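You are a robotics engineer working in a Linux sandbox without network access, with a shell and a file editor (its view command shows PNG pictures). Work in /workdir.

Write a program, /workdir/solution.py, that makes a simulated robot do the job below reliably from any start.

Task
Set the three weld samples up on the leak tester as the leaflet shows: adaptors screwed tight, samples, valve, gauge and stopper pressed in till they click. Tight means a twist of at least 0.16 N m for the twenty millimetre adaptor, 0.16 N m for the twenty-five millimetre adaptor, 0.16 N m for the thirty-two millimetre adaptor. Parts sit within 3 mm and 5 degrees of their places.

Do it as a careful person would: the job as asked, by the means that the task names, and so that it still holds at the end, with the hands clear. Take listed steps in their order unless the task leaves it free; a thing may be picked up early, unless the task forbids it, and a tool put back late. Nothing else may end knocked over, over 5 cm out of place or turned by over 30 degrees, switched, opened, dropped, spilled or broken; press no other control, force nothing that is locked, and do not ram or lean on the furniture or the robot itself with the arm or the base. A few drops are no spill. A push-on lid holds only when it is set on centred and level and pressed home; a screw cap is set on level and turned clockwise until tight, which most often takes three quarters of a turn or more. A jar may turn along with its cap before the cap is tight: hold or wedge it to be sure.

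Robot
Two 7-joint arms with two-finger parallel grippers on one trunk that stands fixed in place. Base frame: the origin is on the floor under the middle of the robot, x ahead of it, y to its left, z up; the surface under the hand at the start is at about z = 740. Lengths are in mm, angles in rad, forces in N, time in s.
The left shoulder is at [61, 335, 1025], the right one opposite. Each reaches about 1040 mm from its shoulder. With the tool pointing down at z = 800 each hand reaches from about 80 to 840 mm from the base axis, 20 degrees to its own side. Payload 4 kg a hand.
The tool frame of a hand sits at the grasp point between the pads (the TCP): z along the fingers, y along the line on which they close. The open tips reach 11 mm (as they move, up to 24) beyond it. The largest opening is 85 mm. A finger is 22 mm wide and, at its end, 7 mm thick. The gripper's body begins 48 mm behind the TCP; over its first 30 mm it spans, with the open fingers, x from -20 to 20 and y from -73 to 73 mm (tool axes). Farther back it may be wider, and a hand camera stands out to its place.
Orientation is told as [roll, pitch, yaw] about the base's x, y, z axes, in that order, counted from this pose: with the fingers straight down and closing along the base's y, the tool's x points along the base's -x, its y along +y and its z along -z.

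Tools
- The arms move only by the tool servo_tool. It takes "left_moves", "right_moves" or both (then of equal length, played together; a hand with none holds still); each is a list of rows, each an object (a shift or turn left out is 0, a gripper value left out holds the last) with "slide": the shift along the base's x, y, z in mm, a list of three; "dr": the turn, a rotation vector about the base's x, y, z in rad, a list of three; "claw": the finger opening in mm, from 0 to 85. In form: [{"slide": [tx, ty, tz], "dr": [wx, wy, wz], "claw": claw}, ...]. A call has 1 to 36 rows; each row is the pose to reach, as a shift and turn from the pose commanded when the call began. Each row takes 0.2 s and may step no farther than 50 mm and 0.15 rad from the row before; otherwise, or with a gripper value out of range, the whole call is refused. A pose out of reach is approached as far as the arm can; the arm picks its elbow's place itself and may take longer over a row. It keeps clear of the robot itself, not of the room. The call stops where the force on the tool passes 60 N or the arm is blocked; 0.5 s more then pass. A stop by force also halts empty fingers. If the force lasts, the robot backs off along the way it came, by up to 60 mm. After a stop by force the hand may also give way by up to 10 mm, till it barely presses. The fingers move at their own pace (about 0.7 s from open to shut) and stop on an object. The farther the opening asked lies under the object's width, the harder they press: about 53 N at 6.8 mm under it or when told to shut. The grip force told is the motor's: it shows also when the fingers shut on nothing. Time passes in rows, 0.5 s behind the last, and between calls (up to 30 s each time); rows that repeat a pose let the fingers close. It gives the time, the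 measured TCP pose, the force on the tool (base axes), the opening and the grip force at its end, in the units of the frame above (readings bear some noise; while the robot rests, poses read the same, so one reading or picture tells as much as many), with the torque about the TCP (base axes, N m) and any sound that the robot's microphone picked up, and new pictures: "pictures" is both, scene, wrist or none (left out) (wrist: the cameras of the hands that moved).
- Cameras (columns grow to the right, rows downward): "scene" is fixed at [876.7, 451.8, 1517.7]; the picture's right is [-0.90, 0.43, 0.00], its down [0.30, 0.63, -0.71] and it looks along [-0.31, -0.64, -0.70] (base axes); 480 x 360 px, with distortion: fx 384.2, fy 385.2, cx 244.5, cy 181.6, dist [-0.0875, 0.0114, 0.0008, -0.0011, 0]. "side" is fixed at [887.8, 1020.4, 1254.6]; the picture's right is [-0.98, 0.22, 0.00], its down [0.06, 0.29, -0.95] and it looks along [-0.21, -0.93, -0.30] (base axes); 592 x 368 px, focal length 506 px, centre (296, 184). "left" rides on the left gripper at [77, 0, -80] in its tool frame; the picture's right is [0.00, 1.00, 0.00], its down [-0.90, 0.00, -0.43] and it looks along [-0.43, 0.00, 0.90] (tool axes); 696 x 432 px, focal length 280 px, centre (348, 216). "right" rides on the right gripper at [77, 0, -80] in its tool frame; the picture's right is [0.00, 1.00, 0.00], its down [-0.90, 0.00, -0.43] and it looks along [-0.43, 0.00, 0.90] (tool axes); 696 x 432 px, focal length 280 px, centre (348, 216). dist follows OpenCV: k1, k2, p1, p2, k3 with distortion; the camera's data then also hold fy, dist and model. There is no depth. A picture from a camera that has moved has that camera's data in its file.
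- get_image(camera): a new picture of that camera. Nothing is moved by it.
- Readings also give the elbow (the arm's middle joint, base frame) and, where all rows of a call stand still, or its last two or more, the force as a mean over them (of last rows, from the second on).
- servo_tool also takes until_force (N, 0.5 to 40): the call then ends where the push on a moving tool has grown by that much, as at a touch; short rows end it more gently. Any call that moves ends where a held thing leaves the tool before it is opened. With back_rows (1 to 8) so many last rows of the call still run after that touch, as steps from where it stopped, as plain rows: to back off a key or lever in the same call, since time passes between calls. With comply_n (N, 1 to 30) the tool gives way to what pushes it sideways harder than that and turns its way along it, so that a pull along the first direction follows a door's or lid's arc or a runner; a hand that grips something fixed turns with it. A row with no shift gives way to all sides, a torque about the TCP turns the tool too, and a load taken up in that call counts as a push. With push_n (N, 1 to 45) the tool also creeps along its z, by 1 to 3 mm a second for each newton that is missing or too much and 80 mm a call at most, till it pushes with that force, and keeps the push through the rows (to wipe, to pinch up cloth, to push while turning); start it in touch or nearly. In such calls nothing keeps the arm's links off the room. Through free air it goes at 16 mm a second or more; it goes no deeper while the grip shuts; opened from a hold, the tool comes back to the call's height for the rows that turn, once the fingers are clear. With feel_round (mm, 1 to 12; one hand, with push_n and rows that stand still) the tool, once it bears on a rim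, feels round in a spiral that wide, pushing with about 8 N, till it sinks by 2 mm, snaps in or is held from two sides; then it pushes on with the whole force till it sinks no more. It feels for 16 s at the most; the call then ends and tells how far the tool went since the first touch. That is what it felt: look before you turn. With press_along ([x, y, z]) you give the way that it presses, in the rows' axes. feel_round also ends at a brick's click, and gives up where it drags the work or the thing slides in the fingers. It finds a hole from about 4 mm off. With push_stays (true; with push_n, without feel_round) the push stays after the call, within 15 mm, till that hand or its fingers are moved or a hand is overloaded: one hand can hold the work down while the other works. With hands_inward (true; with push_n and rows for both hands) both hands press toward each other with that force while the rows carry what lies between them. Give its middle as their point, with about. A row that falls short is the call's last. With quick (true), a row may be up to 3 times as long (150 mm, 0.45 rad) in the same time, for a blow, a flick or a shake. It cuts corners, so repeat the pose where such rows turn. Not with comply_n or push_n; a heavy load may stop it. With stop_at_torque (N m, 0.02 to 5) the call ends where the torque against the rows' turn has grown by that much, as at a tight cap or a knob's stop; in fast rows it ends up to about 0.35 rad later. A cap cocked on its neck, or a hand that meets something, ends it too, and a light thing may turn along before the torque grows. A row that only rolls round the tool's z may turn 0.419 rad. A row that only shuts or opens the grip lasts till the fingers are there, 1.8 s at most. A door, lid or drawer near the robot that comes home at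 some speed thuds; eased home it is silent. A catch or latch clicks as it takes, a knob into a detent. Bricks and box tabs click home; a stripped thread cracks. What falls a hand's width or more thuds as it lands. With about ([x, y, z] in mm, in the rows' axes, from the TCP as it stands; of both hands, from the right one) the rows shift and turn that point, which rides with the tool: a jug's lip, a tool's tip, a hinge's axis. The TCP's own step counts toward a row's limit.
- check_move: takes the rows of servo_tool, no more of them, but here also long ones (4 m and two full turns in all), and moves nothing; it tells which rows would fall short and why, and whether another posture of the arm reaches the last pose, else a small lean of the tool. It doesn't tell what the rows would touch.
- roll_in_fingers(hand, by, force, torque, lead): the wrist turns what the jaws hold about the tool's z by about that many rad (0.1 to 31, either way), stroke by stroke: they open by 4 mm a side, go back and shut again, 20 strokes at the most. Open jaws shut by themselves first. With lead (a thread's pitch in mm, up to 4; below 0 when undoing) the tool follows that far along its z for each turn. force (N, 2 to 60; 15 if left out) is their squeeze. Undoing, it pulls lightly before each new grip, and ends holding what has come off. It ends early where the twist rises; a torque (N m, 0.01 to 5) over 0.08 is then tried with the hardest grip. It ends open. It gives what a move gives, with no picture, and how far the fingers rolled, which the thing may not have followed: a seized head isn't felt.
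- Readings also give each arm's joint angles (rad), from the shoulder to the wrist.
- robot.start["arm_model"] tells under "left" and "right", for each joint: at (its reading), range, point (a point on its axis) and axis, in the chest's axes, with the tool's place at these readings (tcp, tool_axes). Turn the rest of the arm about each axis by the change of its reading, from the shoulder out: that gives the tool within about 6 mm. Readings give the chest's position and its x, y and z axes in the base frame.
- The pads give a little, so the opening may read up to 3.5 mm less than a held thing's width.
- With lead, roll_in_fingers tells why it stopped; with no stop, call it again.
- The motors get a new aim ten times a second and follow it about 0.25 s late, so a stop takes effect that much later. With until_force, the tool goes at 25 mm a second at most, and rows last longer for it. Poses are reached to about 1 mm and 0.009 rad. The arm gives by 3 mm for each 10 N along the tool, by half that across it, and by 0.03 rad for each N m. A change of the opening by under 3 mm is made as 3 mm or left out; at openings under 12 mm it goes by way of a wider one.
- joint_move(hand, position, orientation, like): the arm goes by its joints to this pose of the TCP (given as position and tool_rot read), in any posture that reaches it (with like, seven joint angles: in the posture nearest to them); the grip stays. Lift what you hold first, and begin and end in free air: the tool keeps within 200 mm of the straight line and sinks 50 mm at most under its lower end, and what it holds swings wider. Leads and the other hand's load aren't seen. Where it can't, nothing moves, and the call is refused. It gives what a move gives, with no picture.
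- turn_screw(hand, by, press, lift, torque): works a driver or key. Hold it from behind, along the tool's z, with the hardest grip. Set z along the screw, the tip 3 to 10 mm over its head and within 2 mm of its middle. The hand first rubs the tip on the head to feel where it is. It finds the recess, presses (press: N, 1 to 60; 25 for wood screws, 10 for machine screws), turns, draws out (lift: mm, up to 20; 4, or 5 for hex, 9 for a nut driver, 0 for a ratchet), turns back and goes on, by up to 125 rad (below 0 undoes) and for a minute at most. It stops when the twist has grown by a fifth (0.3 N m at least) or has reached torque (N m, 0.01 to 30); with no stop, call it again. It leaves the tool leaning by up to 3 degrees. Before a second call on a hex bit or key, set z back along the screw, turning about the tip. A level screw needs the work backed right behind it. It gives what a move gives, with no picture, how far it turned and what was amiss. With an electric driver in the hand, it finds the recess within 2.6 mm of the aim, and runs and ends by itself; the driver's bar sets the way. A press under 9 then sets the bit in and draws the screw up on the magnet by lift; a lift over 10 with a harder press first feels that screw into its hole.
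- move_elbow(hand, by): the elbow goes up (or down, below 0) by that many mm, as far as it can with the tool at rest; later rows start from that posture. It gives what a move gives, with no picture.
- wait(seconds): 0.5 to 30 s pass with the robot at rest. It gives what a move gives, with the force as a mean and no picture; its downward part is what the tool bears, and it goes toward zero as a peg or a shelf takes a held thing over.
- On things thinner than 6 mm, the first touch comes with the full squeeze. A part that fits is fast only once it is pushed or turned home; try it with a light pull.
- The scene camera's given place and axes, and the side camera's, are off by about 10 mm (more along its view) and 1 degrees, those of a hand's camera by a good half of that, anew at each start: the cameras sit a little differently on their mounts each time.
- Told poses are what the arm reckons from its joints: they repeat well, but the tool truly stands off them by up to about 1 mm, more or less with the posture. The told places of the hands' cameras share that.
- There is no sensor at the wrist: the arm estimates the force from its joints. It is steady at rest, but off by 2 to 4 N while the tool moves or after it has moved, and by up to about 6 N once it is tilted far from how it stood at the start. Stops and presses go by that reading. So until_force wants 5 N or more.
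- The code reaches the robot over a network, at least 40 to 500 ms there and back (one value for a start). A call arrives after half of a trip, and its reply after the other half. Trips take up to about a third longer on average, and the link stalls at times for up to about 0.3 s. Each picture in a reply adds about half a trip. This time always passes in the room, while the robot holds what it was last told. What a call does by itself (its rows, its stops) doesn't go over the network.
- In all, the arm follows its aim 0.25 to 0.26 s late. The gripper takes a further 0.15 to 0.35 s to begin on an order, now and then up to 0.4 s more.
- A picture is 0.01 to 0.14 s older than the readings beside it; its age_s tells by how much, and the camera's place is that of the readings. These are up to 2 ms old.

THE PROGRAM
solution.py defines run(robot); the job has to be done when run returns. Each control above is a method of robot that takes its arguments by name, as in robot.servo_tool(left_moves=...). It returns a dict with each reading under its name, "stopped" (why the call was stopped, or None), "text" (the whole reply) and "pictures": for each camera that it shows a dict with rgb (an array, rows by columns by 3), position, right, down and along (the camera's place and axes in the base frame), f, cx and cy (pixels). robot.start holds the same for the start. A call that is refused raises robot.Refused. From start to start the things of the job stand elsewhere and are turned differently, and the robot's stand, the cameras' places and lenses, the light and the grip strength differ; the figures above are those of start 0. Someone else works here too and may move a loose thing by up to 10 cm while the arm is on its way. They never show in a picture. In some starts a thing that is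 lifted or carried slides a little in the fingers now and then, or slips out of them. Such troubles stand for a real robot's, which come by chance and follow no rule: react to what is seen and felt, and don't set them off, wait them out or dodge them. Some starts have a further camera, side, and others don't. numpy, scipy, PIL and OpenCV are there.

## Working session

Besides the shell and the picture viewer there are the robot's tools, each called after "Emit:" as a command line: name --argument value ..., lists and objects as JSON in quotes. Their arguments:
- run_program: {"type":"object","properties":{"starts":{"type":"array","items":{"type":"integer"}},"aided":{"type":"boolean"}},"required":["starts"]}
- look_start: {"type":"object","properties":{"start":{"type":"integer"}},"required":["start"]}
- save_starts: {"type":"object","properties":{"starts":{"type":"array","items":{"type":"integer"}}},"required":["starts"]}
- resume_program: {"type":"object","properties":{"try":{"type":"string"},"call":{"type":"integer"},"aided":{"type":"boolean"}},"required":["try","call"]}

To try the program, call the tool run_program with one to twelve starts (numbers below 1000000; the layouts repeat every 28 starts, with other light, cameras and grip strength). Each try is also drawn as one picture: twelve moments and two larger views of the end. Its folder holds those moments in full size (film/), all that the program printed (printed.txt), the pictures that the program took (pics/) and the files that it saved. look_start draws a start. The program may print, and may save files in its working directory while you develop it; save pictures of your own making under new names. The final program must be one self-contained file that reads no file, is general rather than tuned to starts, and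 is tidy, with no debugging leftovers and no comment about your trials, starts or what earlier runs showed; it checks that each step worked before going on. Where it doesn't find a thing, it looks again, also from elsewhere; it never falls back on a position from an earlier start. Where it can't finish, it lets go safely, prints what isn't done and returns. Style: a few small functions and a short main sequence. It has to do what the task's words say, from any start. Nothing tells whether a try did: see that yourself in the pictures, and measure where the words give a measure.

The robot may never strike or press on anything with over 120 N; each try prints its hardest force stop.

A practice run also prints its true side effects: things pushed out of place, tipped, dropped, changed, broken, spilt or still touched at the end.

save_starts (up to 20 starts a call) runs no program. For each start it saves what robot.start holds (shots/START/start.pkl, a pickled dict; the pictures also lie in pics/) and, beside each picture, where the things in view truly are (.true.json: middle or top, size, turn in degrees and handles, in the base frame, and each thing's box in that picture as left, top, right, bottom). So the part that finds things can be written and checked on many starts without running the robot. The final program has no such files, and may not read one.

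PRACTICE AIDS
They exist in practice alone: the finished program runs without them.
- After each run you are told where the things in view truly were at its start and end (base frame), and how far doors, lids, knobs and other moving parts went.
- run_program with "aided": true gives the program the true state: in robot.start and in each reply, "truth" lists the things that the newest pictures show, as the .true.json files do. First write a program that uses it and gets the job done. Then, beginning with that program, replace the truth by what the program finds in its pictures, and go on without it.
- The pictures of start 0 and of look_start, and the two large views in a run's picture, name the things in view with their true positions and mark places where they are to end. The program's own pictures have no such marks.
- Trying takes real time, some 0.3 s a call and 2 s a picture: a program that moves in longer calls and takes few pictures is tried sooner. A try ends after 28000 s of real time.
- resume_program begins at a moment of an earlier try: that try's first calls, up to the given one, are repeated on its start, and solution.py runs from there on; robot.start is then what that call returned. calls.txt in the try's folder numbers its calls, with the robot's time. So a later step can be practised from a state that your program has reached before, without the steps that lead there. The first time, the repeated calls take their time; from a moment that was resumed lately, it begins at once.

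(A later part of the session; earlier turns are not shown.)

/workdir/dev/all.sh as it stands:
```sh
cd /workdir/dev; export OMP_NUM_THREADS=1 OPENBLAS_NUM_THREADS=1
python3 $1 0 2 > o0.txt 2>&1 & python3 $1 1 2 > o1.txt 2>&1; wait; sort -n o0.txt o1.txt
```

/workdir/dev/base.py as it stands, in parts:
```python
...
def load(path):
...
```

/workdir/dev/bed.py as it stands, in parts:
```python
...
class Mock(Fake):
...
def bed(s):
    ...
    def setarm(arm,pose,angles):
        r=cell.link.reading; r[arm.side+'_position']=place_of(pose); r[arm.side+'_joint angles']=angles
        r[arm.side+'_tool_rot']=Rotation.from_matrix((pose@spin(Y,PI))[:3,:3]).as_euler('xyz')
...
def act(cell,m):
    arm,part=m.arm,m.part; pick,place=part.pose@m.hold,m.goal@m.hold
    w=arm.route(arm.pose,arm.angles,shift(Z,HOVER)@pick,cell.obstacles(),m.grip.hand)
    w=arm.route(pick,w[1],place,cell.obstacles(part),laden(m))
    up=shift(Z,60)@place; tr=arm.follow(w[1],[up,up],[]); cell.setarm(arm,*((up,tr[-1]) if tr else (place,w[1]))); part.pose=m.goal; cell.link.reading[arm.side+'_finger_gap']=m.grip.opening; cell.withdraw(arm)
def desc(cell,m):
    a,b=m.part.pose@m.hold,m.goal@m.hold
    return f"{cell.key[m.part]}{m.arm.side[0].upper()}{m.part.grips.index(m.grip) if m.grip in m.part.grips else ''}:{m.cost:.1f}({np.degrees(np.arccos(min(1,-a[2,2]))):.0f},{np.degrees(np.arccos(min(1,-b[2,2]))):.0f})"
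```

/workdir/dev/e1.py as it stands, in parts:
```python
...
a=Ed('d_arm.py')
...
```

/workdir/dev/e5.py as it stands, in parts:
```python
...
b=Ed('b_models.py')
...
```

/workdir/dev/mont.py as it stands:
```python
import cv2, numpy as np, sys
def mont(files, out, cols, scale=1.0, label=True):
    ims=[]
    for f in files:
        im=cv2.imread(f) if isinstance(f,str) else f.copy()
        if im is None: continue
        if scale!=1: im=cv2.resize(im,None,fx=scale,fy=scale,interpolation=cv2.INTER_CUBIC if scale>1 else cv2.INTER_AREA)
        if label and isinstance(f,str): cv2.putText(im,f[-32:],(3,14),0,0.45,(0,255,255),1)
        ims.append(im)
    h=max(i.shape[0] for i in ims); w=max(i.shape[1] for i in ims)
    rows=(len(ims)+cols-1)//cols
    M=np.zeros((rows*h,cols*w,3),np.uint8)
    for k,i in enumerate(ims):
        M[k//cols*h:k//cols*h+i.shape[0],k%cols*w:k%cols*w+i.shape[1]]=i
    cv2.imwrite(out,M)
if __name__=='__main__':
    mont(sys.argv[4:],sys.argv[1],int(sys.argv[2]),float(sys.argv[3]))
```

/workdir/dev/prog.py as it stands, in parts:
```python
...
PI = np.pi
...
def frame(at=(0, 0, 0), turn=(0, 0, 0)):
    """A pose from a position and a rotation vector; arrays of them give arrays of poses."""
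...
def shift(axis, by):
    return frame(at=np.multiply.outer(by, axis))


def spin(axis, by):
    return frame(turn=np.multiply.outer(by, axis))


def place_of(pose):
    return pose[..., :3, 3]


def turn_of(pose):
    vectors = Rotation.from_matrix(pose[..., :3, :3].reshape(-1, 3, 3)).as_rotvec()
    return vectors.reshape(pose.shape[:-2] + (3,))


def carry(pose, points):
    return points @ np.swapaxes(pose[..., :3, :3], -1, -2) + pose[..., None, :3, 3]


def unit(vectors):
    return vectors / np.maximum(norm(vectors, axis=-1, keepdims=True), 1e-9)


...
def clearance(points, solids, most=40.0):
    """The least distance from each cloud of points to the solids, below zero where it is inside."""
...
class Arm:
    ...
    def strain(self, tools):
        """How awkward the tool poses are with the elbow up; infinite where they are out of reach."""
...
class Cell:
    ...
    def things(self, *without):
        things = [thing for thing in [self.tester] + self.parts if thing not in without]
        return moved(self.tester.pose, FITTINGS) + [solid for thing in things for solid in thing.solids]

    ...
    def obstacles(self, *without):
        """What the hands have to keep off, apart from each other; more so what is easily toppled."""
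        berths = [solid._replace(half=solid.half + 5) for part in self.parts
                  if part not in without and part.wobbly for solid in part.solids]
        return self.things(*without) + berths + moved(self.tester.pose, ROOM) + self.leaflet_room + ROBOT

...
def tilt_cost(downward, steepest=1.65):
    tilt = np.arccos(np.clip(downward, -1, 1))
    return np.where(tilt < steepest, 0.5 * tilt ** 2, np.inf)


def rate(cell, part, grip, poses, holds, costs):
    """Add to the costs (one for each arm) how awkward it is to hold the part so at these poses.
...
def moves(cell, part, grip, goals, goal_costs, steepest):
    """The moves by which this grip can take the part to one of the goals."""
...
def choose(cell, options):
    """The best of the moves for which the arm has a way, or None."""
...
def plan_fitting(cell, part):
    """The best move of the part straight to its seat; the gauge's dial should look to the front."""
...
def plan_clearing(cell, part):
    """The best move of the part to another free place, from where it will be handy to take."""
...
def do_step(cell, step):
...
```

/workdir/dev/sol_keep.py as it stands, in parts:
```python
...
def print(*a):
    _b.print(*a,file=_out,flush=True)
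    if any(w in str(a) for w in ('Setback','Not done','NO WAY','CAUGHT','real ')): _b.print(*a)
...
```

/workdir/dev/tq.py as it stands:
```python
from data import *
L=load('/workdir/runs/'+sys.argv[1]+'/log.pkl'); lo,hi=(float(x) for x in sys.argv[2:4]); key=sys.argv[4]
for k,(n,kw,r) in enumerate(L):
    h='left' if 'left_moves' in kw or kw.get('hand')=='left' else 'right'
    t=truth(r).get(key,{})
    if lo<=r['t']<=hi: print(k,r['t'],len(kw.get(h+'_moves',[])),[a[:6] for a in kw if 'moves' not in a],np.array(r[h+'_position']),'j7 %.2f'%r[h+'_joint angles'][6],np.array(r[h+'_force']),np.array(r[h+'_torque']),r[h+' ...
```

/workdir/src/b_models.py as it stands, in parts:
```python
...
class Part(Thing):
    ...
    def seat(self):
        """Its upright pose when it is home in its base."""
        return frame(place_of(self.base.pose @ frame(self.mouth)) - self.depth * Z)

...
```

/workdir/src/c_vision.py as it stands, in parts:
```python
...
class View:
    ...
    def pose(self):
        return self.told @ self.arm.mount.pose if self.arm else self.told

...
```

View /workdir/runs/033_start2021/film.png

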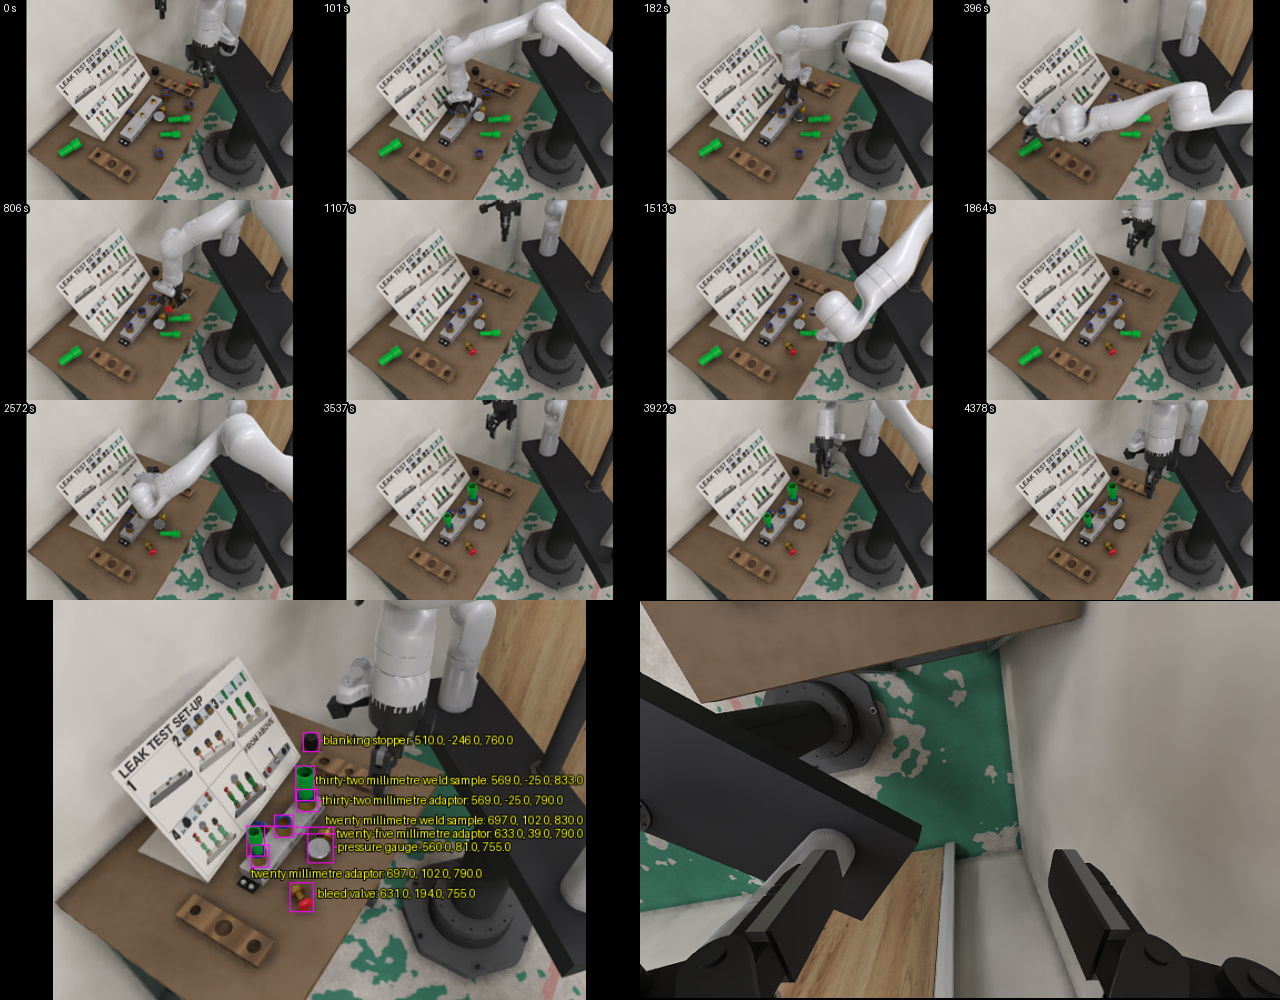

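```bash
cd /workdir/dev; sed -n 72,78p ../runs/033_start1007/dev.txt | cut -c1-200; python3 tq.py 033_start1007 575 600 s25; echo; grep -n -B7 "Setback at 837" ../runs/033_start2021/dev.txt | cut -c1-200;  python3 tq.py 033_start2021 826 850 s25; python3 - <<'E'
from data import *
for run,t in (('033_start1007',586),('033_start2021',837)):
    L=load('/workdir/runs/'+run+'/log.pkl')
    k=[i for i,(n,kw,r) in enumerate(L) if abs(r['t']-t)<0.8][0]
    for j in (k-1,k):
        n,kw,r=L[j]; print(r['t'],r['left_position'],r['left_tool_rot'],r['left_finger_gap'])
        for row in kw['left_moves'][:9]: print('   ',np.array(row.get('slide',[])),np.array(row.get('dr',[])),row.get('claw'))
    print(L[k][2]['text'][:700])
E
```

```text
  descend 562.4 [-0.22  0.3   2.69] F [-0.6  1.3  1.6] T 0.03 gap 34.5 57.5 (left hand): the force on the too 
  descend 563.7 [-0.22  0.4   2.69] F [-0.7  1.6  1.2] T 0.07 gap 34.5 57.7 (left hand): the force on the too 
571 fit_part 25 mm sample left 34 1.1 [34. 50.]
  again 0.58 1.5 0.98
  descend 580.9 [ 0.59  0.73 -0.51] F [-0.1  1.8  0.8] T 0.23 gap 42.9 0.1  
  drawn in [ -0.06 -50.62   0.  ] 35
Setback at 586 s: the left hand fell short: stopped in row 6 (left hand): the held thing left the tool; the commanded pose is now the measured one
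163 576.5 20 [] [339.  705.9 826.6] j7 0.94 [-1.1  1.9 -0.7] [-0.42  0.08  0.09] 42.9   [329. 743. 755.] 161.0 83
164 577.5 1 ['pictur'] [339.4 705.7 826.7] j7 0.94 [-1.   1.8 -0.7] [-0.4   0.09  0.11] 42.9   [329. 743. 755.] 161.0 83
165 578.7 1 [] [338.1 706.5 806.5] j7 0.85 [-0.4  2.1  0.1] [-0.33  0.13  0.2 ] 42.9   [329. 743. 755.] 161.0 83
166 580.9 1 ['until_'] [338.8 707.4 771. ] j7 0.69 [-0.1  1.8  0.8] [-0.45  0.06  0.23] 42.9   [329. 743. 755.] 161.0 83
167 583.0 1 [] [338.8 707.4 771.4] j7 0.69 [-0.2  1.6  0.8] [-0.45  0.06  0.21] 33.6   [329. 743. 755.] 162.0 83
168 584.8 5 [] [338.8 656.4 806.3] j7 0.73 [-0.8  3.3 -1.2] [-0.51  0.17  0.09] 33.6   [330. 693. 790.] 162.0 83
169 586.5 18 [] [351.8 627.8 940.5] j7 1.41 [-0.7  1.1  1.3] [-0.33  0.14 -0.09] 22.5 row 6  thud [342. 681. 795.] 136.0 24
170 587.8 1 [] [351.9 627.4 940.6] j7 1.41 [-0.7  0.8  0.7] [-0.25  0.18 -0.11] 42.3   [328. 840. 273.] -21.0 97
171 590.0 1 ['until_'] [351.7 627.5 975.5] j7 1.49 [-1.4  2.  -1.6] [-0.39  0.01 -0.14] 42.3  thud, thud [309. 836.  16.] -19.0 86
172 593.2 12 [] [ 421.7  576.2 1076.7] j7 1.49 [-0.2  1.9 -0.3] [-0.34  0.08 -0.13] 42.3   [309. 836.  16.] -19.0 86
173 598.0 17 [] [ 409.1   10.2 1021.4] j7 -0.65 [-1.3  2.7 -0.2] [-0.53  0.04 -0.04] 85.2   [309. 836.  16.] -19.0 86
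174 599.0 1 ['pictur'] [ 409.2   10.6 1021.7] j7 -0.65 [-1.2  2.8 -0.5] [-0.53  0.06 -0.03] 85.2   [309. 836.  16.] -19.0 86

128-  again 0.49 1.3 1.0
129-  descend 801.2 [-0.32  0.13  0.94] F [-2.5 -2.1 -0.1] T 0.1 gap 37.1 0.1  
130-  descend 810.7 [ 0.4  -0.78  4.54] F [-1.8 -2.1  0.2] T 0.11 gap 29.2 46.7 (left hand): the force on the too 
131-  descend 811.5 [ 0.4  -0.78  4.54] F [-2.8 -2.7  6.2] T 0.11 gap 29.2 46.8  
132-818 fit_part 25 mm sample left 34 1.4 [ 4. 90.]
133-  again 0.58 0.7 1.0
134-  descend 833.6 [-0.14 -0.42 -0.99] F [-2.4 -2.1 -0.3] T 0.02 gap 41.7 0.2  
135:Setback at 837 s: the left hand fell short: stopped in row 5 (left hand): the held thing left the tool; the commanded pose is now the measured one
255 826.5 14 [] [458.8 126.3 900.5] j7 1.12 [-0.3 -1.7 -0.2] [0.31 0.02 0.11] 41.7   [477.  83. 756.] -81.0 86
256 829.8 13 [] [449.1  88.1 827. ] j7 2.18 [ 0.5 -2.  -1.9] [ 0.28 -0.14  0.1 ] 41.7   [477.  83. 756.] -81.0 86
257 830.6 1 ['pictur'] [449.2  88.1 827.2] j7 2.18 [ 0.6 -2.  -1.7] [ 0.28 -0.13  0.09] 41.7   [477.  83. 756.] -81.0 86
258 831.6 1 [] [449.9  87.9 807.2] j7 2.16 [-0.7 -3.4  0.6] [ 0.39 -0.01 -0.1 ] 41.7   [477.  83. 756.] -81.0 86
259 833.6 1 ['until_'] [449.1  87.7 771.3] j7 2.13 [-2.4 -2.1 -0.3] [ 0.25 -0.46  0.02] 41.7   [477.  83. 756.] -81.0 86
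260 835.6 1 [] [449.7  87.8 771.5] j7 2.13 [-2.  -1.8  0. ] [ 0.26 -0.38 -0.04] 33.5   [477.  83. 756.] -80.0 86
261 837.0 13 [] [449.6  87.5 939.8] j7 2.28 [-1.  -2.2 -0.4] [ 0.37 -0.15 -0.18] 24.2 row 5   [423. 125. 756.] 72.0 86
262 838.0 1 [] [449.4  87.6 940. ] j7 2.28 [-0.4 -1.8 -0.3] [ 0.28 -0.03 -0.11] 42.5  thud [513. 154. 117.] -5.0 159
263 840.0 1 ['until_'] [449.3  88.  974.9] j7 2.31 [ 0.4 -2.9 -1.1] [ 0.4  0.  -0.2] 42.5  thud, thud, thud [892. -21.  16.] -19.0 86
264 843.0 12 [] [ 427.7   94.7 1076.9] j7 1.97 [-0.3 -2.6 -1. ] [ 0.33 -0.18 -0.25] 42.5   [892. -21.  16.] -19.0 86
265 844.7 0 ['hand', 'by'] [ 427.6   94.5 1076.6] j7 2.13 [ 0.1 -2.5 -0.7] [ 0.38 -0.01 -0.12] 42.5   [892. -21.  16.] -19.0 86
266 848.8 14 [] [ 419.4   62.5 1068.5] j7 0.58 [-1.6 -0.7 -0.2] [ 0.09 -0.06 -0.1 ] 85.0   [892. -21.  16.] -19.0 86
584.8 [338.8, 656.4, 806.3] [-0.007, -0.592, 1.814] 33.6
    [ 0.  0. 35.] [-0. -0.  0.] None
    [ -0.02 -12.66  35.  ] [-0. -0.  0.] None
    [ -0.03 -25.31  35.  ] [-0. -0.  0.] None
    [ -0.05 -37.97  35.  ] [-0. -0.  0.] None
    [ -0.06 -50.62  35.  ] [-0. -0.  0.] None
586.5 [351.8, 627.8, 940.5] [-0.009, -0.445, 1.813] 22.5
    [ 0.    0.   44.57] [-0. -0.  0.] None
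    [ 0.    0.   89.13] [-0. -0.  0.] None
    [  0.    0.  133.7] [-0. -0.  0.] None
    [  0.    0.  133.7] [-0. -0.  0.] None
    [ 10.61 -22.33 133.7 ] [-0.12 -0.03  0.  ] None
    [ 21.22 -44.66 133.7 ] [-0.24 -0.06  0.  ] None
    [ 31.83 -66.99 133.7 ] [-0.35 -0.09  0.  ] None
    [ 42.45 -89.32 133.7 ] [-0.47 -0.12  0.  ] None
    [  53.06 -111.65  133.7 ] [-0.59 -0.15  0.  ] None
t: 586.5
left_position: [351.8, 627.8, 940.5]
left_tool_rot: [-0.009, -0.445, 1.813]
left_force: [-0.7, 1.1, 1.3]
left_torque: [-0.33, 0.14, -0.09]
left_finger_gap: 22.5
left_grip_force: 0.1
left_joint angles: [-0.475, 0.302, 0.012, 1.984, 0.597, 0.824, 1.412]
left_elbow: [169.1, 391.9, 1425.9]
right_position: [354.6, -578.9, 1075.1]
right_tool_rot: [0.002, 0.0, 0.084]
right_force: [0.4, 0.2, 0.0]
right_torque: [-0.02, 0.02, 0.16]
right_finger_gap: 85.2
right_grip_force: 0.0
right_joint angles: [0.126, 0.267, 1.089, 1.585, -0.239, 1.436, -2.075]
right_elbow: [176.9, -324.3, 1429.0]
left joints allow a turn about the tool's z of: [1.745, -6.283]
chest position: [-0.1, 0.2, 1024.9]
chest axes:
835.6 [449.7, 87.8, 771.5] [-0.007, 0.072, -0.188] 33.5
    [] [] 26
837.0 [449.6, 87.5, 939.8] [-0.002, 0.07, -0.189] 24.2
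    [ 0.    0.   42.12] [-0. -0.  0.] None
    [ 0.    0.   84.25] [ 0. -0.  0.] None
    [  0.     0.   126.38] [ 0. -0.  0.] None
    [  0.    0.  168.5] [ 0. -0.  0.] None
    [  0.    0.  168.5] [-0. -0.  0.] None
    [ 10.2   -1.96 168.5 ] [-0.08  0.    0.1 ] None
    [ 20.39  -3.91 168.5 ] [-0.16  0.02  0.2 ] None
    [ 30.59  -5.87 168.5 ] [-0.24  0.04  0.3 ] None
    [ 40.79  -7.83 168.5 ] [-0.32  0.06  0.39] None
t: 837.0
left_position: [449.6, 87.5, 939.8]
left_tool_rot: [-0.002, 0.07, -0.189]
left_force: [-1.0, -2.2, -0.4]
left_torque: [0.37, -0.15, -0.18]
left_finger_gap: 24.2
left_grip_force: 0.2
left_joint angles: [-0.037, 0.714, -1.007, 1.534, 0.567, 1.286, 2.281]
left_elbow: [331.1, 347.9, 1346.1]
right_position: [380.9, -400.3, 1074.8]
right_tool_rot: [-0.002, 0.004, -0.983]
right_force: [-0.2, -0.5, 0.4]
right_torque: [0.1, 0.23, 0.05]
right_finger_gap: 85.0
right_grip_force: 0.0
right_joint angles: [-0.405, 0.058, -0.195, 1.709, 0.009, 1.381, 2.368]
right_elbow: [78.8, -344.0, 1445.1]
left joints allow a turn about the tool's z of: [1.222, -6.283]
chest position: [-0.1, -0.2, 1024.9]
chest 
```

```bash
cd /workdir/dev; cat > t59.py <<'E'
"""fuzz: a part dropped somewhere; can the planner finish its step?"""
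from bed import *
import warnings,traceback; warnings.simplefilter("ignore")
P.print=lambda *a:None
half=int(sys.argv[1]); rng=np.random.default_rng(half+int(os.environ.get('SEED',0))*2)
KS=os.environ.get('KS','s25,s32,s20').split(',')
T0=time.time()
while time.time()-T0<float(os.environ.get('T',500)):
    s=int(rng.integers(28)); cell=bed(s); key=KS[rng.integers(len(KS))]; part=cell.by[key]
    order='a25 a32 a20 s25 s32 s20 gau val sto'.split()
    for k in order[:order.index(key)]: p=cell.by[k]; p.pose=p.seat@spin(Z,turn_of(cell.tester.pose)[2]+PI); p.done=True
    for _ in range(500):
        u,v,h=rng.uniform(-130,115),rng.uniform(-200,200),rng.uniform(0,2*PI)
        rest=part.rests[2 if key[0]=='s' and key!='sto' or key in('gau','val') else rng.integers(3)]
        part.pose=cell.tester.pose@frame([u,v,0],h*Z)@rest
        if clearance(carry(part.pose,part.skin),cell.things(part)+cell.leaflet_room)>0.5: break
    start=part.pose
    out=''; t=time.time()
    def survey(arm): arm.calibrated=True
    cell.survey=survey; ww=cell.work_with
    def work_with(arm):
        global out
        if arm is cell.arm: return
        try: ww(arm)
        except Setback:
            out+=f' NOPARK'; sg=np.sign(cell.arm.shoulder[1]); cell.setarm(cell.arm,frame([270,1.3*cell.arm.shoulder[1],1090],PI*Y),np.array([-.18*sg,-.19,.22*sg,1.88,0,1.45,1.5])); cell.parked=cell.arm; cell.arm=arm
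        out+=' |'
    cell.work_with=work_with
    def fit_part(cell,m):
        global out; out+=' '+desc(cell,m); act(cell,m); m.part.done=True
    def clear_part(cell,m):
        global out; out+=' CLR-'+desc(cell,m); act(cell,m)
    def drag_part(cell,m):
        global out; p=m.part; way=place_of(m.goal)-place_of(p.pose); home=p.pose
        out+=' DRAG'+str((way@cell.tester.pose[:3,:2]).round().astype(int)); act(cell,m)
        ac=unit(np.cross(home[:3,2],Z))*(abs(home[2,2])<.7 and not isinstance(p,Gauge)); p.pose=frame(0.85*(way-ac*(way@ac)/2))@home
    P.fit_part,P.clear_part,P.drag_part=fit_part,clear_part,drag_part
    res='OK'
    try: do_step(cell,[part])
    except Setback as e: res='STUCK'
    except Exception as e: res='CRASH'; out+=traceback.format_exc()[-400:]
    print(res,key,s,'u %.0f v %.0f h %.0f'%(u,v,np.degrees(h)),out[:200],'%.0fs'%(time.time()-t),flush=True)
E
T=500 sh all.sh t59.py > f_samples.txt; cut -d' ' -f1,2 f_samples.txt | sort | uniq -c; grep -v ^OK f_samples.txt | head -60
```

```text
    341 OK s20
    359 OK s25
    323 OK s32
```

```bash
cd /workdir/dev; grep -c DRAG f_samples.txt; grep -c CLR f_samples.txt; T=500 KS=gau,val,sto sh all.sh t59.py > f_tops.txt; cut -d' ' -f1,2 f_tops.txt | sort | uniq -c; grep -v ^OK f_tops.txt | cut -c1-150 | head -60;  grep -c DRAG f_tops.txt; grep -c CLR f_tops.txt
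```

```text
18
82
     12  
      3 CRASH gau
    112 OK gau
     67 OK sto
    105 OK val
      3 STUCK gau
     29 STUCK sto
      5 STUCK val
    arm.run(path)
    arm.run(path)
    arm.run(path)
    ~~~~~~~^^^^^^
    ~~~~~~~^^^^^^
    ~~~~~~~^^^^^^
  File "/wor 1s
  File "/wor 1s
  File "/wor 1s
  File "/workdir/dev/prog.py", line 879, in withdraw
  File "/workdir/dev/prog.py", line 879, in withdraw
  File "/workdir/dev/prog.py", line 879, in withdraw
CRASH gau 3 u -94 v -54 h 309  CLR-gauL2:2.3(6,6) gauL0:2.4(46,50)                                            ~~~~~~~~~~~~~^^^^^
CRASH gau 5 u -84 v -43 h 83  CLR-gauL0:2.0(9,9) gauL0:2.4(46,50)                                            ~~~~~~~~~~~~~^^^^^
CRASH gau 8 u 81 v -129 h 173  CLR-gauL0:2.1(9,9) gauL0:2.4(46,50)                                            ~~~~~~~~~~~~~^^^^^
STUCK gau 18 u 74 v 115 h 86  1s
STUCK gau 23 u 73 v 142 h 38  DRAG[-17  42] DRAG[-14   6] DRAG[10  0] DRAG[-10   0] DRAG[10  0] DRAG[-10   0] DRAG[10  0] DRAG[-10   0] DRAG[10  0] DR
STUCK gau 26 u 62 v 79 h 298  0s
STUCK sto 1 u 81 v 104 h 125  DRAG[ 8 -6] DRAG[  2 -10] DRAG[  2 -10] DRAG[-2 10] DRAG[  2 -10] DRAG[-2 10] DRAG[  2 -10] DRAG[-2 10] DRAG[  2 -10] DR
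STUCK sto 10 u -59 v -105 h 230  DRAG[ -2 -17] DRAG[-8 -7] DRAG[-8 -7] DRAG[ -3 -22] DRAG[-8 -7] DRAG[-8 -7] DRAG[8 7] DRAG[-8 -7] DRAG[8 7] DRAG[-8 -
STUCK sto 13 u -114 v 134 h 137  DRAG[-9  4] DRAG[-9  4] DRAG[-9  4] DRAG[-4  9] DRAG[ 0 10] DRAG[ 0 10] DRAG[ 0 10] DRAG[-4  9] DRAG[10  0] DRAG[-7  
STUCK sto 15 u 103 v -138 h 184  DRAG[ -7 -14] DRAG[-9 -7] DRAG[-10   1] DRAG[10 -1] DRAG[-10   1] DRAG[10 -1] DRAG[-10   1] DRAG[10 -1] DRAG[-10   1]
STUCK sto 16 u -19 v 179 h 112  DRAG[-4  9] DRAG[-19  -4] DRAG[ 4 -9] DRAG[-4  9] DRAG[ 4 -9] DRAG[-4  9] DRAG[ 4 -9] DRAG[-4  9] DRAG[ 4 -9] DRAG[-4 
STUCK sto 16 u -88 v 46 h 14  DRAG[-4  9] DRAG[-10   0] DRAG[-4  9] DRAG[ 0 10] DRAG[  0 -10] DRAG[ 0 10] DRAG[  0 -10] DRAG[ 0 10] DRAG[  0 -10] DRAG
STUCK sto 17 u 61 v 155 h 227  DRAG[ 1 12] DRAG[-11  15] DRAG[-15   5] DRAG[7 7] DRAG[-7 -7] DRAG[7 7] DRAG[-7 -7] DRAG[7 7] DRAG[-7 -7] DRAG[7 7] DRA
STUCK sto 17 u 99 v -135 h 296  DRAG[-15   1] DRAG[-18  -8] DRAG[-11 -13] DRAG[-11 -13] DRAG[-11 -13] DRAG[-11 -13] DRAG[ -4 -12] DRAG[-3  9] DRAG[ 3 
STUCK sto 18 u -57 v 90 h 248  DRAG[-12 -28] DRAG[-4 -9] DRAG[-4 -9] DRAG[4 9] DRAG[-4 -9] DRAG[4 9] DRAG[-4 -9] DRAG[4 9] DRAG[-4 -9] DRAG[4 9] DRAG[
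STUCK sto 2 u -98 v 10 h 195  DRAG[ 0 10] DRAG[-4 -9] DRAG[ 4 -9] DRAG[-4 -9] DRAG[ 4 -9] DRAG[-4  9] DRAG[ 4 -9] DRAG[-4  9] DRAG[ 4 -9] DRAG[-4  9] 
STUCK sto 21 u 79 v -147 h 186  DRAG[10 -9] DRAG[-10   1] DRAG[10 -1] DRAG[-10   1] DRAG[10 -1] DRAG[-10   1] DRAG[10 -1] DRAG[-10   1] DRAG[10 -1] DR
STUCK sto 22 u 20 v -171 h 89  DRAG[-9  4] DRAG[ 9 -4] DRAG[-9  4] DRAG[ 9 -4] DRAG[-9  4] DRAG[ 9 -4] DRAG[-9  4] DRAG[ 9 -4] DRAG[-9  4] DRAG[ 9 -4]
STUCK sto 23 u 101 v 20 h 332  DRAG[ 8 36] DRAG[-2 30] DRAG[-1 15] DRAG[  6 -10] DRAG[-6 10] DRAG[  6 -10] DRAG[-6 10] DRAG[  6 -10] DRAG[-6 10] DRAG[
STUCK sto 23 u 78 v 85 h 72  DRAG[  4 -16] DRAG[ 16 -10] | DRAG[  3 -11] DRAG[  3 -11] DRAG[-3 11] DRAG[  3 -11] DRAG[-3 11] DRAG[  3 -11] DRAG[-3 11]
STUCK sto 24 u -70 v -82 h 345  DRAG[-28 -28] DRAG[-4  9] DRAG[ 7 -7] DRAG[  0 -10] DRAG[-4  9] DRAG[ 7 -7] DRAG[-7  7] DRAG[ 7 -7] DRAG[-7  7] DRAG[ 
STUCK sto 25 u 65 v 35 h 47  | DRAG[11 11] DRAG[4 9] DRAG[-4  9] DRAG[ 0 10] DRAG[  0 -10] DRAG[ 0 10] DRAG[  0 -10] DRAG[ 0 10] DRAG[  0 -10] DRAG[ 0
STUCK sto 25 u 88 v -32 h 95  DRAG[-9 -4] DRAG[-10   0] DRAG[ 7 -7] DRAG[ 0 10] DRAG[  0 -10] DRAG[ 0 10] DRAG[  0 -10] DRAG[ 0 10] DRAG[  0 -10] DRAG
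STUCK sto 26 u -21 v -178 h 115  DRAG[4 9] DRAG[9 4] DRAG[10  0] DRAG[ 7 -7] DRAG[-9  4] DRAG[-9 -4] DRAG[9 4] DRAG[-9 -4] DRAG[9 4] DRAG[-9 -4] DRAG[
STUCK sto 27 u 104 v 119 h 242  DRAG[ 0 25] DRAG[ 0 20] DRAG[ 0 10] DRAG[-7  7] DRAG[-4  9] DRAG[4 9] DRAG[-4  9] DRAG[  0 -10] DRAG[  0 -10] DRAG[ 4 
STUCK sto 27 u 75 v -178 h 139  DRAG[-10   0] DRAG[-10   0] DRAG[-7 -7] DRAG[10  0] DRAG[ 0 10] DRAG[4 9] DRAG[10  0] DRAG[-10   0] DRAG[10  0] DRAG[-
STUCK sto 3 u 69 v 33 h 72  | DRAG[ 6 14] DRAG[ 0 10] DRAG[ 0 10] DRAG[  0 -10] DRAG[ 0 10] DRAG[  0 -10] DRAG[ 0 10] DRAG[  0 -10] DRAG[ 0 10] DRAG[ 
STUCK sto 5 u -48 v 172 h 117  DRAG[-3 10] DRAG[  3 -10] DRAG[-3 10] DRAG[  3 -10] DRAG[-3 10] DRAG[  3 -10] DRAG[-3 10] DRAG[  3 -10] DRAG[-3 10] DRA
STUCK sto 5 u 59 v 103 h 305  0s
STUCK sto 5 u 8 v -172 h 303  DRAG[14 -1] DRAG[ 9 -6] DRAG[-14   1] DRAG[14 -1] DRAG[-14   1] DRAG[14 -1] DRAG[-14   1] DRAG[14 -1] DRAG[-14   1] DRAG
STUCK sto 6 u 43 v 145 h 53  DRAG[-5 14] DRAG[ 2 11] DRAG[8 6] DRAG[8 6] DRAG[-8 -6] DRAG[8 6] DRAG[-8 -6] DRAG[8 6] DRAG[-8 -6] DRAG[8 6] DRAG[-8 -6]
STUCK sto 7 u 39 v 195 h 253  | DRAG[ 10 -23] DRAG[-7 -7] DRAG[ 9 -4] DRAG[14  6] DRAG[ 7 -7] DRAG[7 7] DRAG[-10   0] DRAG[ 7 -7] DRAG[-10   0] DRAG[9
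STUCK sto 8 u 102 v 122 h 103  DRAG[-4  9] DRAG[ 0 20] DRAG[-10   0] DRAG[ 9 -4] DRAG[-4  9] DRAG[ 4 -9] DRAG[-4  9] DRAG[ 4 -9] DRAG[-4  9] DRAG[ 4 -
STUCK sto 8 u 98 v -120 h 202  DRAG[-9 -4] DRAG[-9 -4] DRAG[9 4] DRAG[-9 -4] DRAG[9 4] DRAG[-9 -4] DRAG[9 4] DRAG[-9 -4] DRAG[9 4] DRAG[-9 -4] DRAG[9 
STUCK sto 9 u 66 v -71 h 287  DRAG[  9 -18] DRAG[ -3 -11] DRAG[ -8 -33] DRAG[-10 -11] DRAG[-16 -10] DRAG[-10 -11] DRAG[ -3 -11] DRAG[ -6 -22] DRAG[ 5 
STUCK val 16 u 80 v -27 h 1  2s
STUCK val 18 u 67 v 62 h 220  | DRAG[ 13 -15] DRAG[6 8] DRAG[ -1 -13] DRAG[ 1 13] DRAG[ -1 -13] DRAG[ 1 13] DRAG[ -1 -13] DRAG[ 1 13] DRAG[ -1 -13] DR
STUCK val 18 u 69 v 41 h 236  | DRAG[11 52] DRAG[ 4 21] 3s
STUCK val 3 u 64 v 42 h 310  | DRAG[-2 11] DRAG[-2 11] DRAG[ 8 -6] DRAG[-2 11] DRAG[  2 -11] DRAG[-2 11] DRAG[  2 -11] DRAG[-2 11] DRAG[  2 -11] DRAG[
STUCK val 3 u 74 v -57 h 340  DRAG[-2 24] DRAG[-9  4] | DRAG[ 9 -4] DRAG[-9  4] DRAG[ 9 -4] DRAG[-9  4] DRAG[ 9 -4] DRAG[-9  4] DRAG[ 9 -4] DRAG[-9  4
67
117
```

```bash
cd /workdir/dev; sed -i "s/print(res,key,s,/print(res,key,'z%.0f'%start[2,2],s,/" t59.py; T=150 KS=sto,a32,a20 sh all.sh t59.py > f_sto.txt; cut -d' ' -f1-3 f_sto.txt | sort | uniq -c; grep -E "^OK.* z-1" f_sto.txt | head -20 | cut -c1-200;  grep -E "^OK.* z-?0" f_sto.txt | head -12 | cut -c1-200; grep -E "^(ST|CR)" f_sto.txt | grep -v z-1 | cut -c1-150
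```

```text
      3 OK a20 z-1
     10 OK a20 z0
      5 OK a20 z1
      7 OK a32 z-1
      6 OK a32 z0
      6 OK a32 z1
      4 OK sto z-1
      6 OK sto z1
      1 STUCK a20 z-1
      2 STUCK a32 z-1
      2 STUCK a32 z0
      3 STUCK sto z-1
      4 STUCK sto z0
OK a20 z-1 16 u -84 v 69 h 70  CLR-a20L0:5.8(30,60) CLR-a20L0:2.2(40,50) a20L0:0.2(0,0) 3s
OK a20 z-1 19 u 48 v 62 h 155  DRAG[4 9] DRAG[ 7 -7] CLR-a20L0:6.7(30,60) CLR-a20L0:1.7(30,60) a20L0:0.1(0,0) 6s
OK a20 z-1 5 u -114 v 134 h 137  CLR-a20L0:5.7(45,45) CLR-a20L0:1.7(30,60) a20L0:0.2(0,0) 3s
OK a32 z-1 11 u -124 v 69 h 331  CLR-a32L0:6.8(45,45) CLR-a32L0:2.0(50,40) a32L0:0.1(0,0) 2s
OK a32 z-1 13 u -62 v -136 h 349  CLR-a32L0:6.2(30,60) CLR-a32L0:1.8(50,40) a32L0:0.1(0,0) 2s
OK a32 z-1 14 u -54 v -6 h 320  DRAG[-17  42] CLR-a32L0:6.5(30,60) CLR-a32L0:2.5(30,60) a32L0:0.2(0,0) 4s
OK a32 z-1 22 u -126 v -3 h 350  DRAG[-4  9] DRAG[-4  9] DRAG[-4  9] CLR-a32R0:6.2(45,45) | CLR-a32L0:1.6(30,60) a32L0:0.5(16,16) 10s
OK a32 z-1 23 u -94 v 189 h 320  CLR-a32L0:6.4(30,60) CLR-a32L0:2.3(30,60) a32L0:0.1(0,0) 3s
OK a32 z-1 23 u 78 v -142 h 146  CLR-a32L0:5.3(30,60) CLR-a32L0:2.3(30,60) a32L0:0.1(0,0) 2s
OK a32 z-1 3 u -107 v 40 h 94  CLR-a32L0:5.3(45,45) CLR-a32L0:2.2(50,40) a32L0:0.2(0,0) 3s
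OK sto z-1 16 u -119 v -130 h 69  CLR-stoL0:5.7(60,33) CLR-stoL0:1.6(40,50) stoL1:1.1(8,8) 2s
OK sto z-1 18 u -122 v -28 h 247  CLR-stoL0:5.3(45,45) CLR-stoL0:1.5(40,50) stoL1:1.1(8,8) 3s
OK sto z-1 18 u -59 v -161 h 267  CLR-stoL0:5.3(30,60) CLR-stoL0:1.5(50,40) stoL1:1.1(8,8) 3s
OK sto z-1 23 u -66 v 136 h 183  CLR-stoL0:5.4(45,45) CLR-stoL0:1.5(40,50) stoL1:0.8(0,0) 3s
OK a20 z0 1 u -108 v -42 h 314  CLR-a20R0:3.1(30,60) a20R0:0.3(8,8) 2s
OK a20 z0 1 u -119 v 129 h 150  CLR-a20R0:5.3(15,15) CLR-a20R0:2.0(50,40) a20R0:0.3(8,8) 2s
OK a20 z0 15 u -33 v 164 h 202  | CLR-a20L0:3.3(42,50) a20L0:0.1(0,0) 3s
OK a20 z0 16 u 52 v -129 h 140  CLR-a20L0:4.3(15,15) CLR-a20L0:2.3(40,50) a20L0:0.2(0,0) 3s
OK a20 z0 21 u -81 v 195 h 273  DRAG[-30  -1] CLR-a20L0:2.4(30,60) a20L0:0.1(0,0) 3s
OK a20 z0 24 u -67 v -171 h 93  CLR-a20L0:2.7(30,60) a20L0:0.8(16,16) 2s
OK a20 z0 25 u -114 v 137 h 24  CLR-a20L0:3.0(42,50) a20L0:0.3(8,8) 2s
OK a20 z0 26 u -78 v 133 h 23  DRAG[  7 -36] | CLR-a20R0:3.7(33,60) a20R0:0.6(16,16) 4s
OK a20 z0 27 u -93 v -7 h 322  CLR-a20L0:3.9(42,50) a20L0:0.5(16,16) 2s
OK a20 z0 9 u 66 v -71 h 287  DRAG[-17 -65] CLR-a20L0:5.6(15,15) CLR-a20L0:2.5(50,40) a20L0:0.3(8,8) 4s
OK a32 z0 11 u -17 v -175 h 231  CLR-a32L0:2.8(30,60) a32L0:0.1(0,0) 2s
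OK a32 z0 18 u -83 v -167 h 308  CLR-a32L0:1.6(30,60) a32L0:0.1(0,0) 1s
STUCK a32 z0 18 u -25 v 186 h 202  DRAG[ -1 -16] DRAG[ -6 -11] DRAG[9 4] DRAG[-9 -4] DRAG[9 4] DRAG[-9 -4] DRAG[9 4] DRAG[-9 -4] DRAG[9 4] DRAG[-9 -4]
STUCK a32 z0 23 u 94 v 43 h 263  DRAG[-19   5] DRAG[-9 10] DRAG[-9 10] DRAG[  1 -10] DRAG[-1 10] DRAG[  1 -10] DRAG[-1 10] DRAG[  1 -10] DRAG[-1 10] D
STUCK sto z0 10 u 78 v 42 h 290  DRAG[-4  9] DRAG[ 3 11] DRAG[ 4 -9] DRAG[-4  9] DRAG[ 4 -9] DRAG[-4  9] DRAG[ 4 -9] DRAG[-4  9] DRAG[ 4 -9] DRAG[-4  
STUCK sto z0 21 u -126 v -79 h 360  DRAG[-10   0] DRAG[-10   0] DRAG[10  0] DRAG[-10   0] DRAG[10  0] DRAG[-10   0] DRAG[10  0] DRAG[-10   0] DRAG[10 
STUCK sto z0 21 u -98 v -50 h 152  DRAG[-14  24] DRAG[-6 10] DRAG[-1 15] DRAG[  6 -10] DRAG[-6 10] DRAG[  6 -10] DRAG[-6 10] DRAG[  6 -10] DRAG[-6 10]
STUCK sto z0 22 u 77 v -30 h 353  DRAG[ -9 -35] DRAG[  3 -18] DRAG[-10  -1] DRAG[ 9 -6] DRAG[-9  6] DRAG[ 9 -6] DRAG[-9  6] DRAG[ 9 -6] DRAG[-9  6] DR
```

```bash
cd /workdir/dev; cat > t60.py <<'E'
from bed import *
P.print=lambda *a:None
for s,u,v,h in ((21,-126,-79,360),(21,-98,-50,152),(10,-59,-105,230)):
    cell=bed(s); part=cell.by['sto']
    for k in 'a25 a32 a20 s25 s32 s20 gau val'.split(): p=cell.by[k]; p.pose=p.seat@spin(Z,turn_of(cell.tester.pose)[2]+PI); p.done=True
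    part.pose=cell.tester.pose@frame([u,v,0],np.radians(h)*Z)@part.rests[2]
    for grip in part.grips:
        fingers=grip.holds[:,:3,2]; picking=grip.costs+tilt_cost(-fingers@part.pose[2,:3],1.1)
        i,c=rate(cell,part,grip,np.broadcast_to(part.pose,grip.holds.shape),grip.holds,picking[:,None])
        print(s,len(grip.holds),np.isfinite(picking).sum(),len(i), np.unique(np.degrees(np.arccos(fingers[i]@-Z)).round()))
        print('  leans',np.unique(np.degrees(np.arccos(fingers@-Z)).round(),return_counts=True))
    old=P.plan
    def plan(cell,part,goals,costs,st=1.65):
        print(' goals',len(goals),np.unique(goals[:,2,2].round(),return_counts=True)); o=[m for g in part.grips for m in moves(cell,part,g,goals,costs,st)]; print(' options',len(o)); return choose(cell,o)
    P.plan=plan; m=plan_clearing(cell,part); print(m and desc(cell,m)); m=plan_fitting(cell,part); print(m and desc(cell,m)); P.plan=old
E
python3 t60.py
```

```text
21 4200 910 24 [ 75.  90. 105.]
  leans (array([  0.,   8.,  16.,  30.,  40.,  50.,  60.,  75.,  90., 105., 120., 135., 150., 180.,  nan]), array([161, 336, 336, 336, 336, 336, 336, 336, 288, 288, 336, 336, 288, 138,  13]))
21 216 0 0 []
  leans (array([ 0.,  8., 16., nan]), array([69, 96, 48,  3]))
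 goals 200 (array([0., 1.]), array([100, 100]))
 options 0
None
 goals 24 (array([1.]), array([24]))
 options 0
None
21 4200 910 9 [ 75.  90. 105.]
  leans (array([  0.,   8.,  16.,  30.,  40.,  50.,  60.,  75.,  90., 105., 120., 135., 150., 180.,  nan]), array([161, 336, 336, 336, 336, 336, 336, 336, 288, 288, 336, 336, 288, 138,  13]))
21 216 0 0 []
  leans (array([ 0.,  8., 16., nan]), array([69, 96, 48,  3]))
 goals 200 (array([0., 1.]), array([100, 100]))
 options 0
None
 goals 24 (array([1.]), array([24]))
 options 0
None
10 4200 910 21 [ 90. 105. 120. 135. 150.]
  leans (array([  0.,   8.,  16.,  30.,  40.,  50.,  60.,  75.,  90., 105., 120., 135., 150., 180.,  nan]), array([161, 336, 336, 336, 336, 336, 336, 336, 288, 288, 336, 336, 288, 138,  13]))
10 216 0 0 []
  leans (array([ 0.,  8., 16., nan]), array([69, 96, 48,  3]))
 goals 200 (array([0., 1.]), array([100, 100]))
 options 0
None
 goals 24 (array([1.]), array([24]))
 options 0
None/workdir/dev/t60.py:11: RuntimeWarning: invalid value encountered in arccos
  print('  leans',np.unique(np.degrees(np.arccos(fingers@-Z)).round(),return_counts=True))
```

```bash
cd /workdir/dev; cat > t61.py <<'E'
from bed import *
P.print=lambda *a:None
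for s,u,v,h in ((21,-126,-79,360),):
    cell=bed(s); part=cell.by['sto']
    for k in 'a25 a32 a20 s25 s32 s20 gau val'.split(): p=cell.by[k]; p.pose=p.seat@spin(Z,turn_of(cell.tester.pose)[2]+PI); p.done=True
    part.pose=cell.tester.pose@frame([u,v,0],np.radians(h)*Z)@part.rests[2]; print(part.pose, part.middle)
    grip=part.grips[0]; tools=part.pose@grip.holds; ok=(-tools[:,2,2]>np.cos(1.1))&(abs(tools[:,2,1])<0.1)
    tools=tools[ok]; ob=cell.obstacles(part); holds=grip.holds[ok]
    f=clearance(carry(tools,grip.fingers),ob,7); b=clearance(carry(tools,grip.body),ob,25)
    lifted=inv(part.pose)@shift(Z,np.array([[6],[16],[30]]))@tools; own=clearance(carry(lifted,grip.open_pads),part.shape).min(0)
    st=[a.strain(tools) for a in cell.arms]
    for i in range(len(tools)): print(round(np.degrees(np.arccos(-holds[i,2,2]))),holds[i,:3,3].round(),holds[i,:3,0].round(1),'f %.1f b %.1f own %.1f st %.1f %.1f'%(f[i],b[i],own[i],st[0][i],st[1][i]))
E
python3 t61.py | head -70
```

```text
[[  0.    -0.    -1.   314.57]
 [  0.     1.    -0.   346.3 ]
 [  1.     0.     0.   760.48]
 [  0.     0.     0.     1.  ]] [294.57 346.27 760.48]
30 [11.  0. 34.] [-0.9  0.   0.5] f 7.0 b -12.6 own 4.0 st inf inf
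30 [ 9.  0. 30.] [-0.9  0.   0.5] f 7.0 b -14.6 own 4.0 st inf inf
30 [ 7.  0. 27.] [-0.9  0.   0.5] f 6.5 b -16.6 own 4.0 st inf inf
30 [ 4.  0. 22.] [-0.9  0.   0.5] f 4.0 b -19.1 own 4.0 st inf inf
40 [14.  0. 31.] [-0.8  0.   0.6] f 7.0 b 12.0 own 4.1 st inf inf
40 [11.  0. 28.] [-0.8  0.   0.6] f 7.0 b 9.4 own 4.0 st inf inf
40 [ 9.  0. 25.] [-0.8  0.   0.6] f 6.3 b 6.8 own 4.1 st inf inf
40 [ 5.  0. 22.] [-0.8  0.   0.6] f 3.1 b 3.6 own 4.0 st inf inf
50 [16.  0. 29.] [-0.6  0.   0.8] f 7.0 b 25.0 own 4.0 st inf inf
50 [13.  0. 26.] [-0.6  0.   0.8] f 7.0 b 25.0 own 4.0 st inf inf
50 [10.  0. 24.] [-0.6  0.   0.8] f 6.5 b 25.0 own 4.0 st inf inf
50 [ 7.  0. 20.] [-0.6  0.   0.8] f 2.7 b 23.9 own 4.0 st inf inf
60 [19.  0. 26.] [-0.5  0.   0.9] f 7.0 b 25.0 own 4.0 st inf inf
60 [15.  0. 24.] [-0.5  0.   0.9] f 7.0 b 25.0 own 4.0 st inf inf
60 [12.  0. 22.] [-0.5  0.   0.9] f 7.0 b 25.0 own 4.0 st inf inf
60 [ 7.  0. 19.] [-0.5  0.   0.9] f 2.9 b 25.0 own 4.0 st inf inf
75 [21.  0. 21.] [-0.3  0.   1. ] f 7.0 b 25.0 own 4.2 st inf inf
75 [17.  0. 20.] [-0.3  0.   1. ] f 7.0 b 25.0 own 4.0 st inf inf
75 [13.  0. 18.] [-0.3  0.   1. ] f 7.0 b 25.0 own 4.0 st inf inf
75 [ 8.  0. 17.] [-0.3  0.   1. ] f 4.1 b 25.0 own 4.0 st inf 1.6
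90 [17.  0. 15.] [-0.  0.  1.] f 7.0 b 25.0 own 4.1 st inf 1.3
90 [13.  0. 15.] [-0.  0.  1.] f 7.0 b 25.0 own 4.1 st inf 1.3
90 [ 8.  0. 15.] [-0.  0.  1.] f 6.5 b 25.0 own 4.0 st inf 1.3
105 [17.  0. 10.] [0.3 0.  1. ] f 7.0 b 10.5 own 4.0 st 0.6 inf
105 [13.  0. 12.] [0.3 0.  1. ] f 7.0 b 11.5 own 4.0 st 0.6 inf
105 [ 8.  0. 13.] [0.3 0.  1. ] f 4.1 b 12.8 own 4.0 st 0.6 inf
120 [15.  0.  6.] [0.5 0.  0.9] f 7.0 b -12.4 own 4.0 st 0.0 inf
120 [12.  0.  8.] [0.5 0.  0.9] f 7.0 b -8.9 own 4.0 st 0.0 inf
120 [ 7.  0. 11.] [0.5 0.  0.9] f 2.9 b -4.6 own 4.0 st 0.0 inf
135 [12.  0.  3.] [0.7 0.  0.7] f 7.0 b -11.4 own 4.0 st 0.0 inf
135 [10.  0.  5.] [0.7 0.  0.7] f 6.4 b -14.0 own 4.1 st 0.0 inf
135 [6. 0. 9.] [0.7 0.  0.7] f 2.8 b -14.5 own 4.0 st 0.0 inf
150 [7. 0. 3.] [0.9 0.  0.5] f 6.5 b -12.5 own 4.0 st 0.0 inf
150 [4. 0. 8.] [0.9 0.  0.5] f 4.0 b -12.7 own 4.0 st 0.0 inf
30 [ 9.  0. 36.] [-0.9  0.   0.5] f 7.0 b -14.6 own 4.0 st inf inf
30 [ 7.  0. 33.] [-0.9  0.   0.5] f 6.5 b -16.6 own 4.0 st inf inf
30 [ 4.  0. 28.] [-0.9  0.   0.5] f 4.0 b -19.1 own 4.0 st inf inf
40 [11.  0. 34.] [-0.8  0.   0.6] f 7.0 b 9.4 own 4.0 st inf inf
40 [ 9.  0. 31.] [-0.8  0.   0.6] f 6.3 b 6.8 own 4.1 st inf inf
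40 [ 5.  0. 28.] [-0.8  0.   0.6] f 3.1 b 3.6 own 4.0 st inf inf
50 [13.  0. 32.] [-0.6  0.   0.8] f 7.0 b 24.5 own 4.0 st inf inf
50 [10.  0. 30.] [-0.6  0.   0.8] f 6.5 b 25.0 own 4.0 st inf inf
50 [ 7.  0. 26.] [-0.6  0.   0.8] f 2.7 b 21.6 own 4.0 st inf inf
60 [15.  0. 30.] [-0.5  0.   0.9] f 7.0 b 25.0 own 4.0 st inf inf
60 [12.  0. 28.] [-0.5  0.   0.9] f 7.0 b 25.0 own 4.0 st inf inf
60 [ 7.  0. 25.] [-0.5  0.   0.9] f 2.9 b 25.0 own 4.0 st inf inf
75 [17.  0. 26.] [-0.3  0.   1. ] f 7.0 b 25.0 own 4.0 st inf inf
75 [13.  0. 24.] [-0.3  0.   1. ] f 7.0 b 25.0 own 4.0 st inf inf
75 [ 8.  0. 23.] [-0.3  0.   1. ] f 4.1 b 25.0 own 4.0 st inf inf
90 [17.  0. 21.] [-0.  0.  1.] f 7.0 b 25.0 own 4.1 st inf 1.4
90 [13.  0. 21.] [-0.  0.  1.] f 7.0 b 25.0 own 4.1 st inf 1.3
90 [ 8.  0. 21.] [-0.  0.  1.] f 6.5 b 25.0 own 4.0 st inf 1.3
105 [17.  0. 16.] [0.3 0.  1. ] f 7.0 b 16.5 own 4.0 st 0.6 inf
105 [13.  0. 18.] [0.3 0.  1. ] f 7.0 b 17.5 own 4.0 st 0.6 inf
105 [ 8.  0. 19.] [0.3 0.  1. ] f 4.1 b 18.8 own 4.0 st 0.7 inf
120 [19.  0. 10.] [0.5 0.  0.9] f 7.0 b -14.3 own 4.0 st 0.0 inf
120 [15.  0. 12.] [0.5 0.  0.9] f 7.0 b -12.3 own 4.0 st 0.0 inf
120 [12.  0. 14.] [0.5 0.  0.9] f 7.0 b -8.9 own 4.0 st 0.0 inf
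120 [ 7.  0. 17.] [0.5 0.  0.9] f 2.9 b -4.6 own 4.0 st 0.0 inf
135 [15.  0.  6.] [0.7 0.  0.7] f 7.0 b -14.3 own 4.1 st 0.0 inf
135 [12.  0.  9.] [0.7 0.  0.7] f 7.0 b -14.2 own 4.0 st 0.0 inf
135 [10.  0. 11.] [0.7 0.  0.7] f 6.4 b -11.6 own 4.1 st 0.0 inf
135 [ 6.  0. 15.] [0.7 0.  0.7] f 2.8 b -9.6 own 4.0 st 0.0 inf
150 [11.  0.  2.] [0.9 0.  0.5] f 7.0 b -9.6 own 4.0 st 0.0 inf
150 [9. 0. 6.] [0.9 0.  0.5] f 7.0 b -11.0 own 4.0 st 0.0 inf
150 [7. 0. 9.] [0.9 0.  0.5] f 6.5 b -14.2 own 4.0 st 0.0 infException ignored on flushing sys.stdout:
BrokenPipeError: [Errno 32] Broken pipe
```

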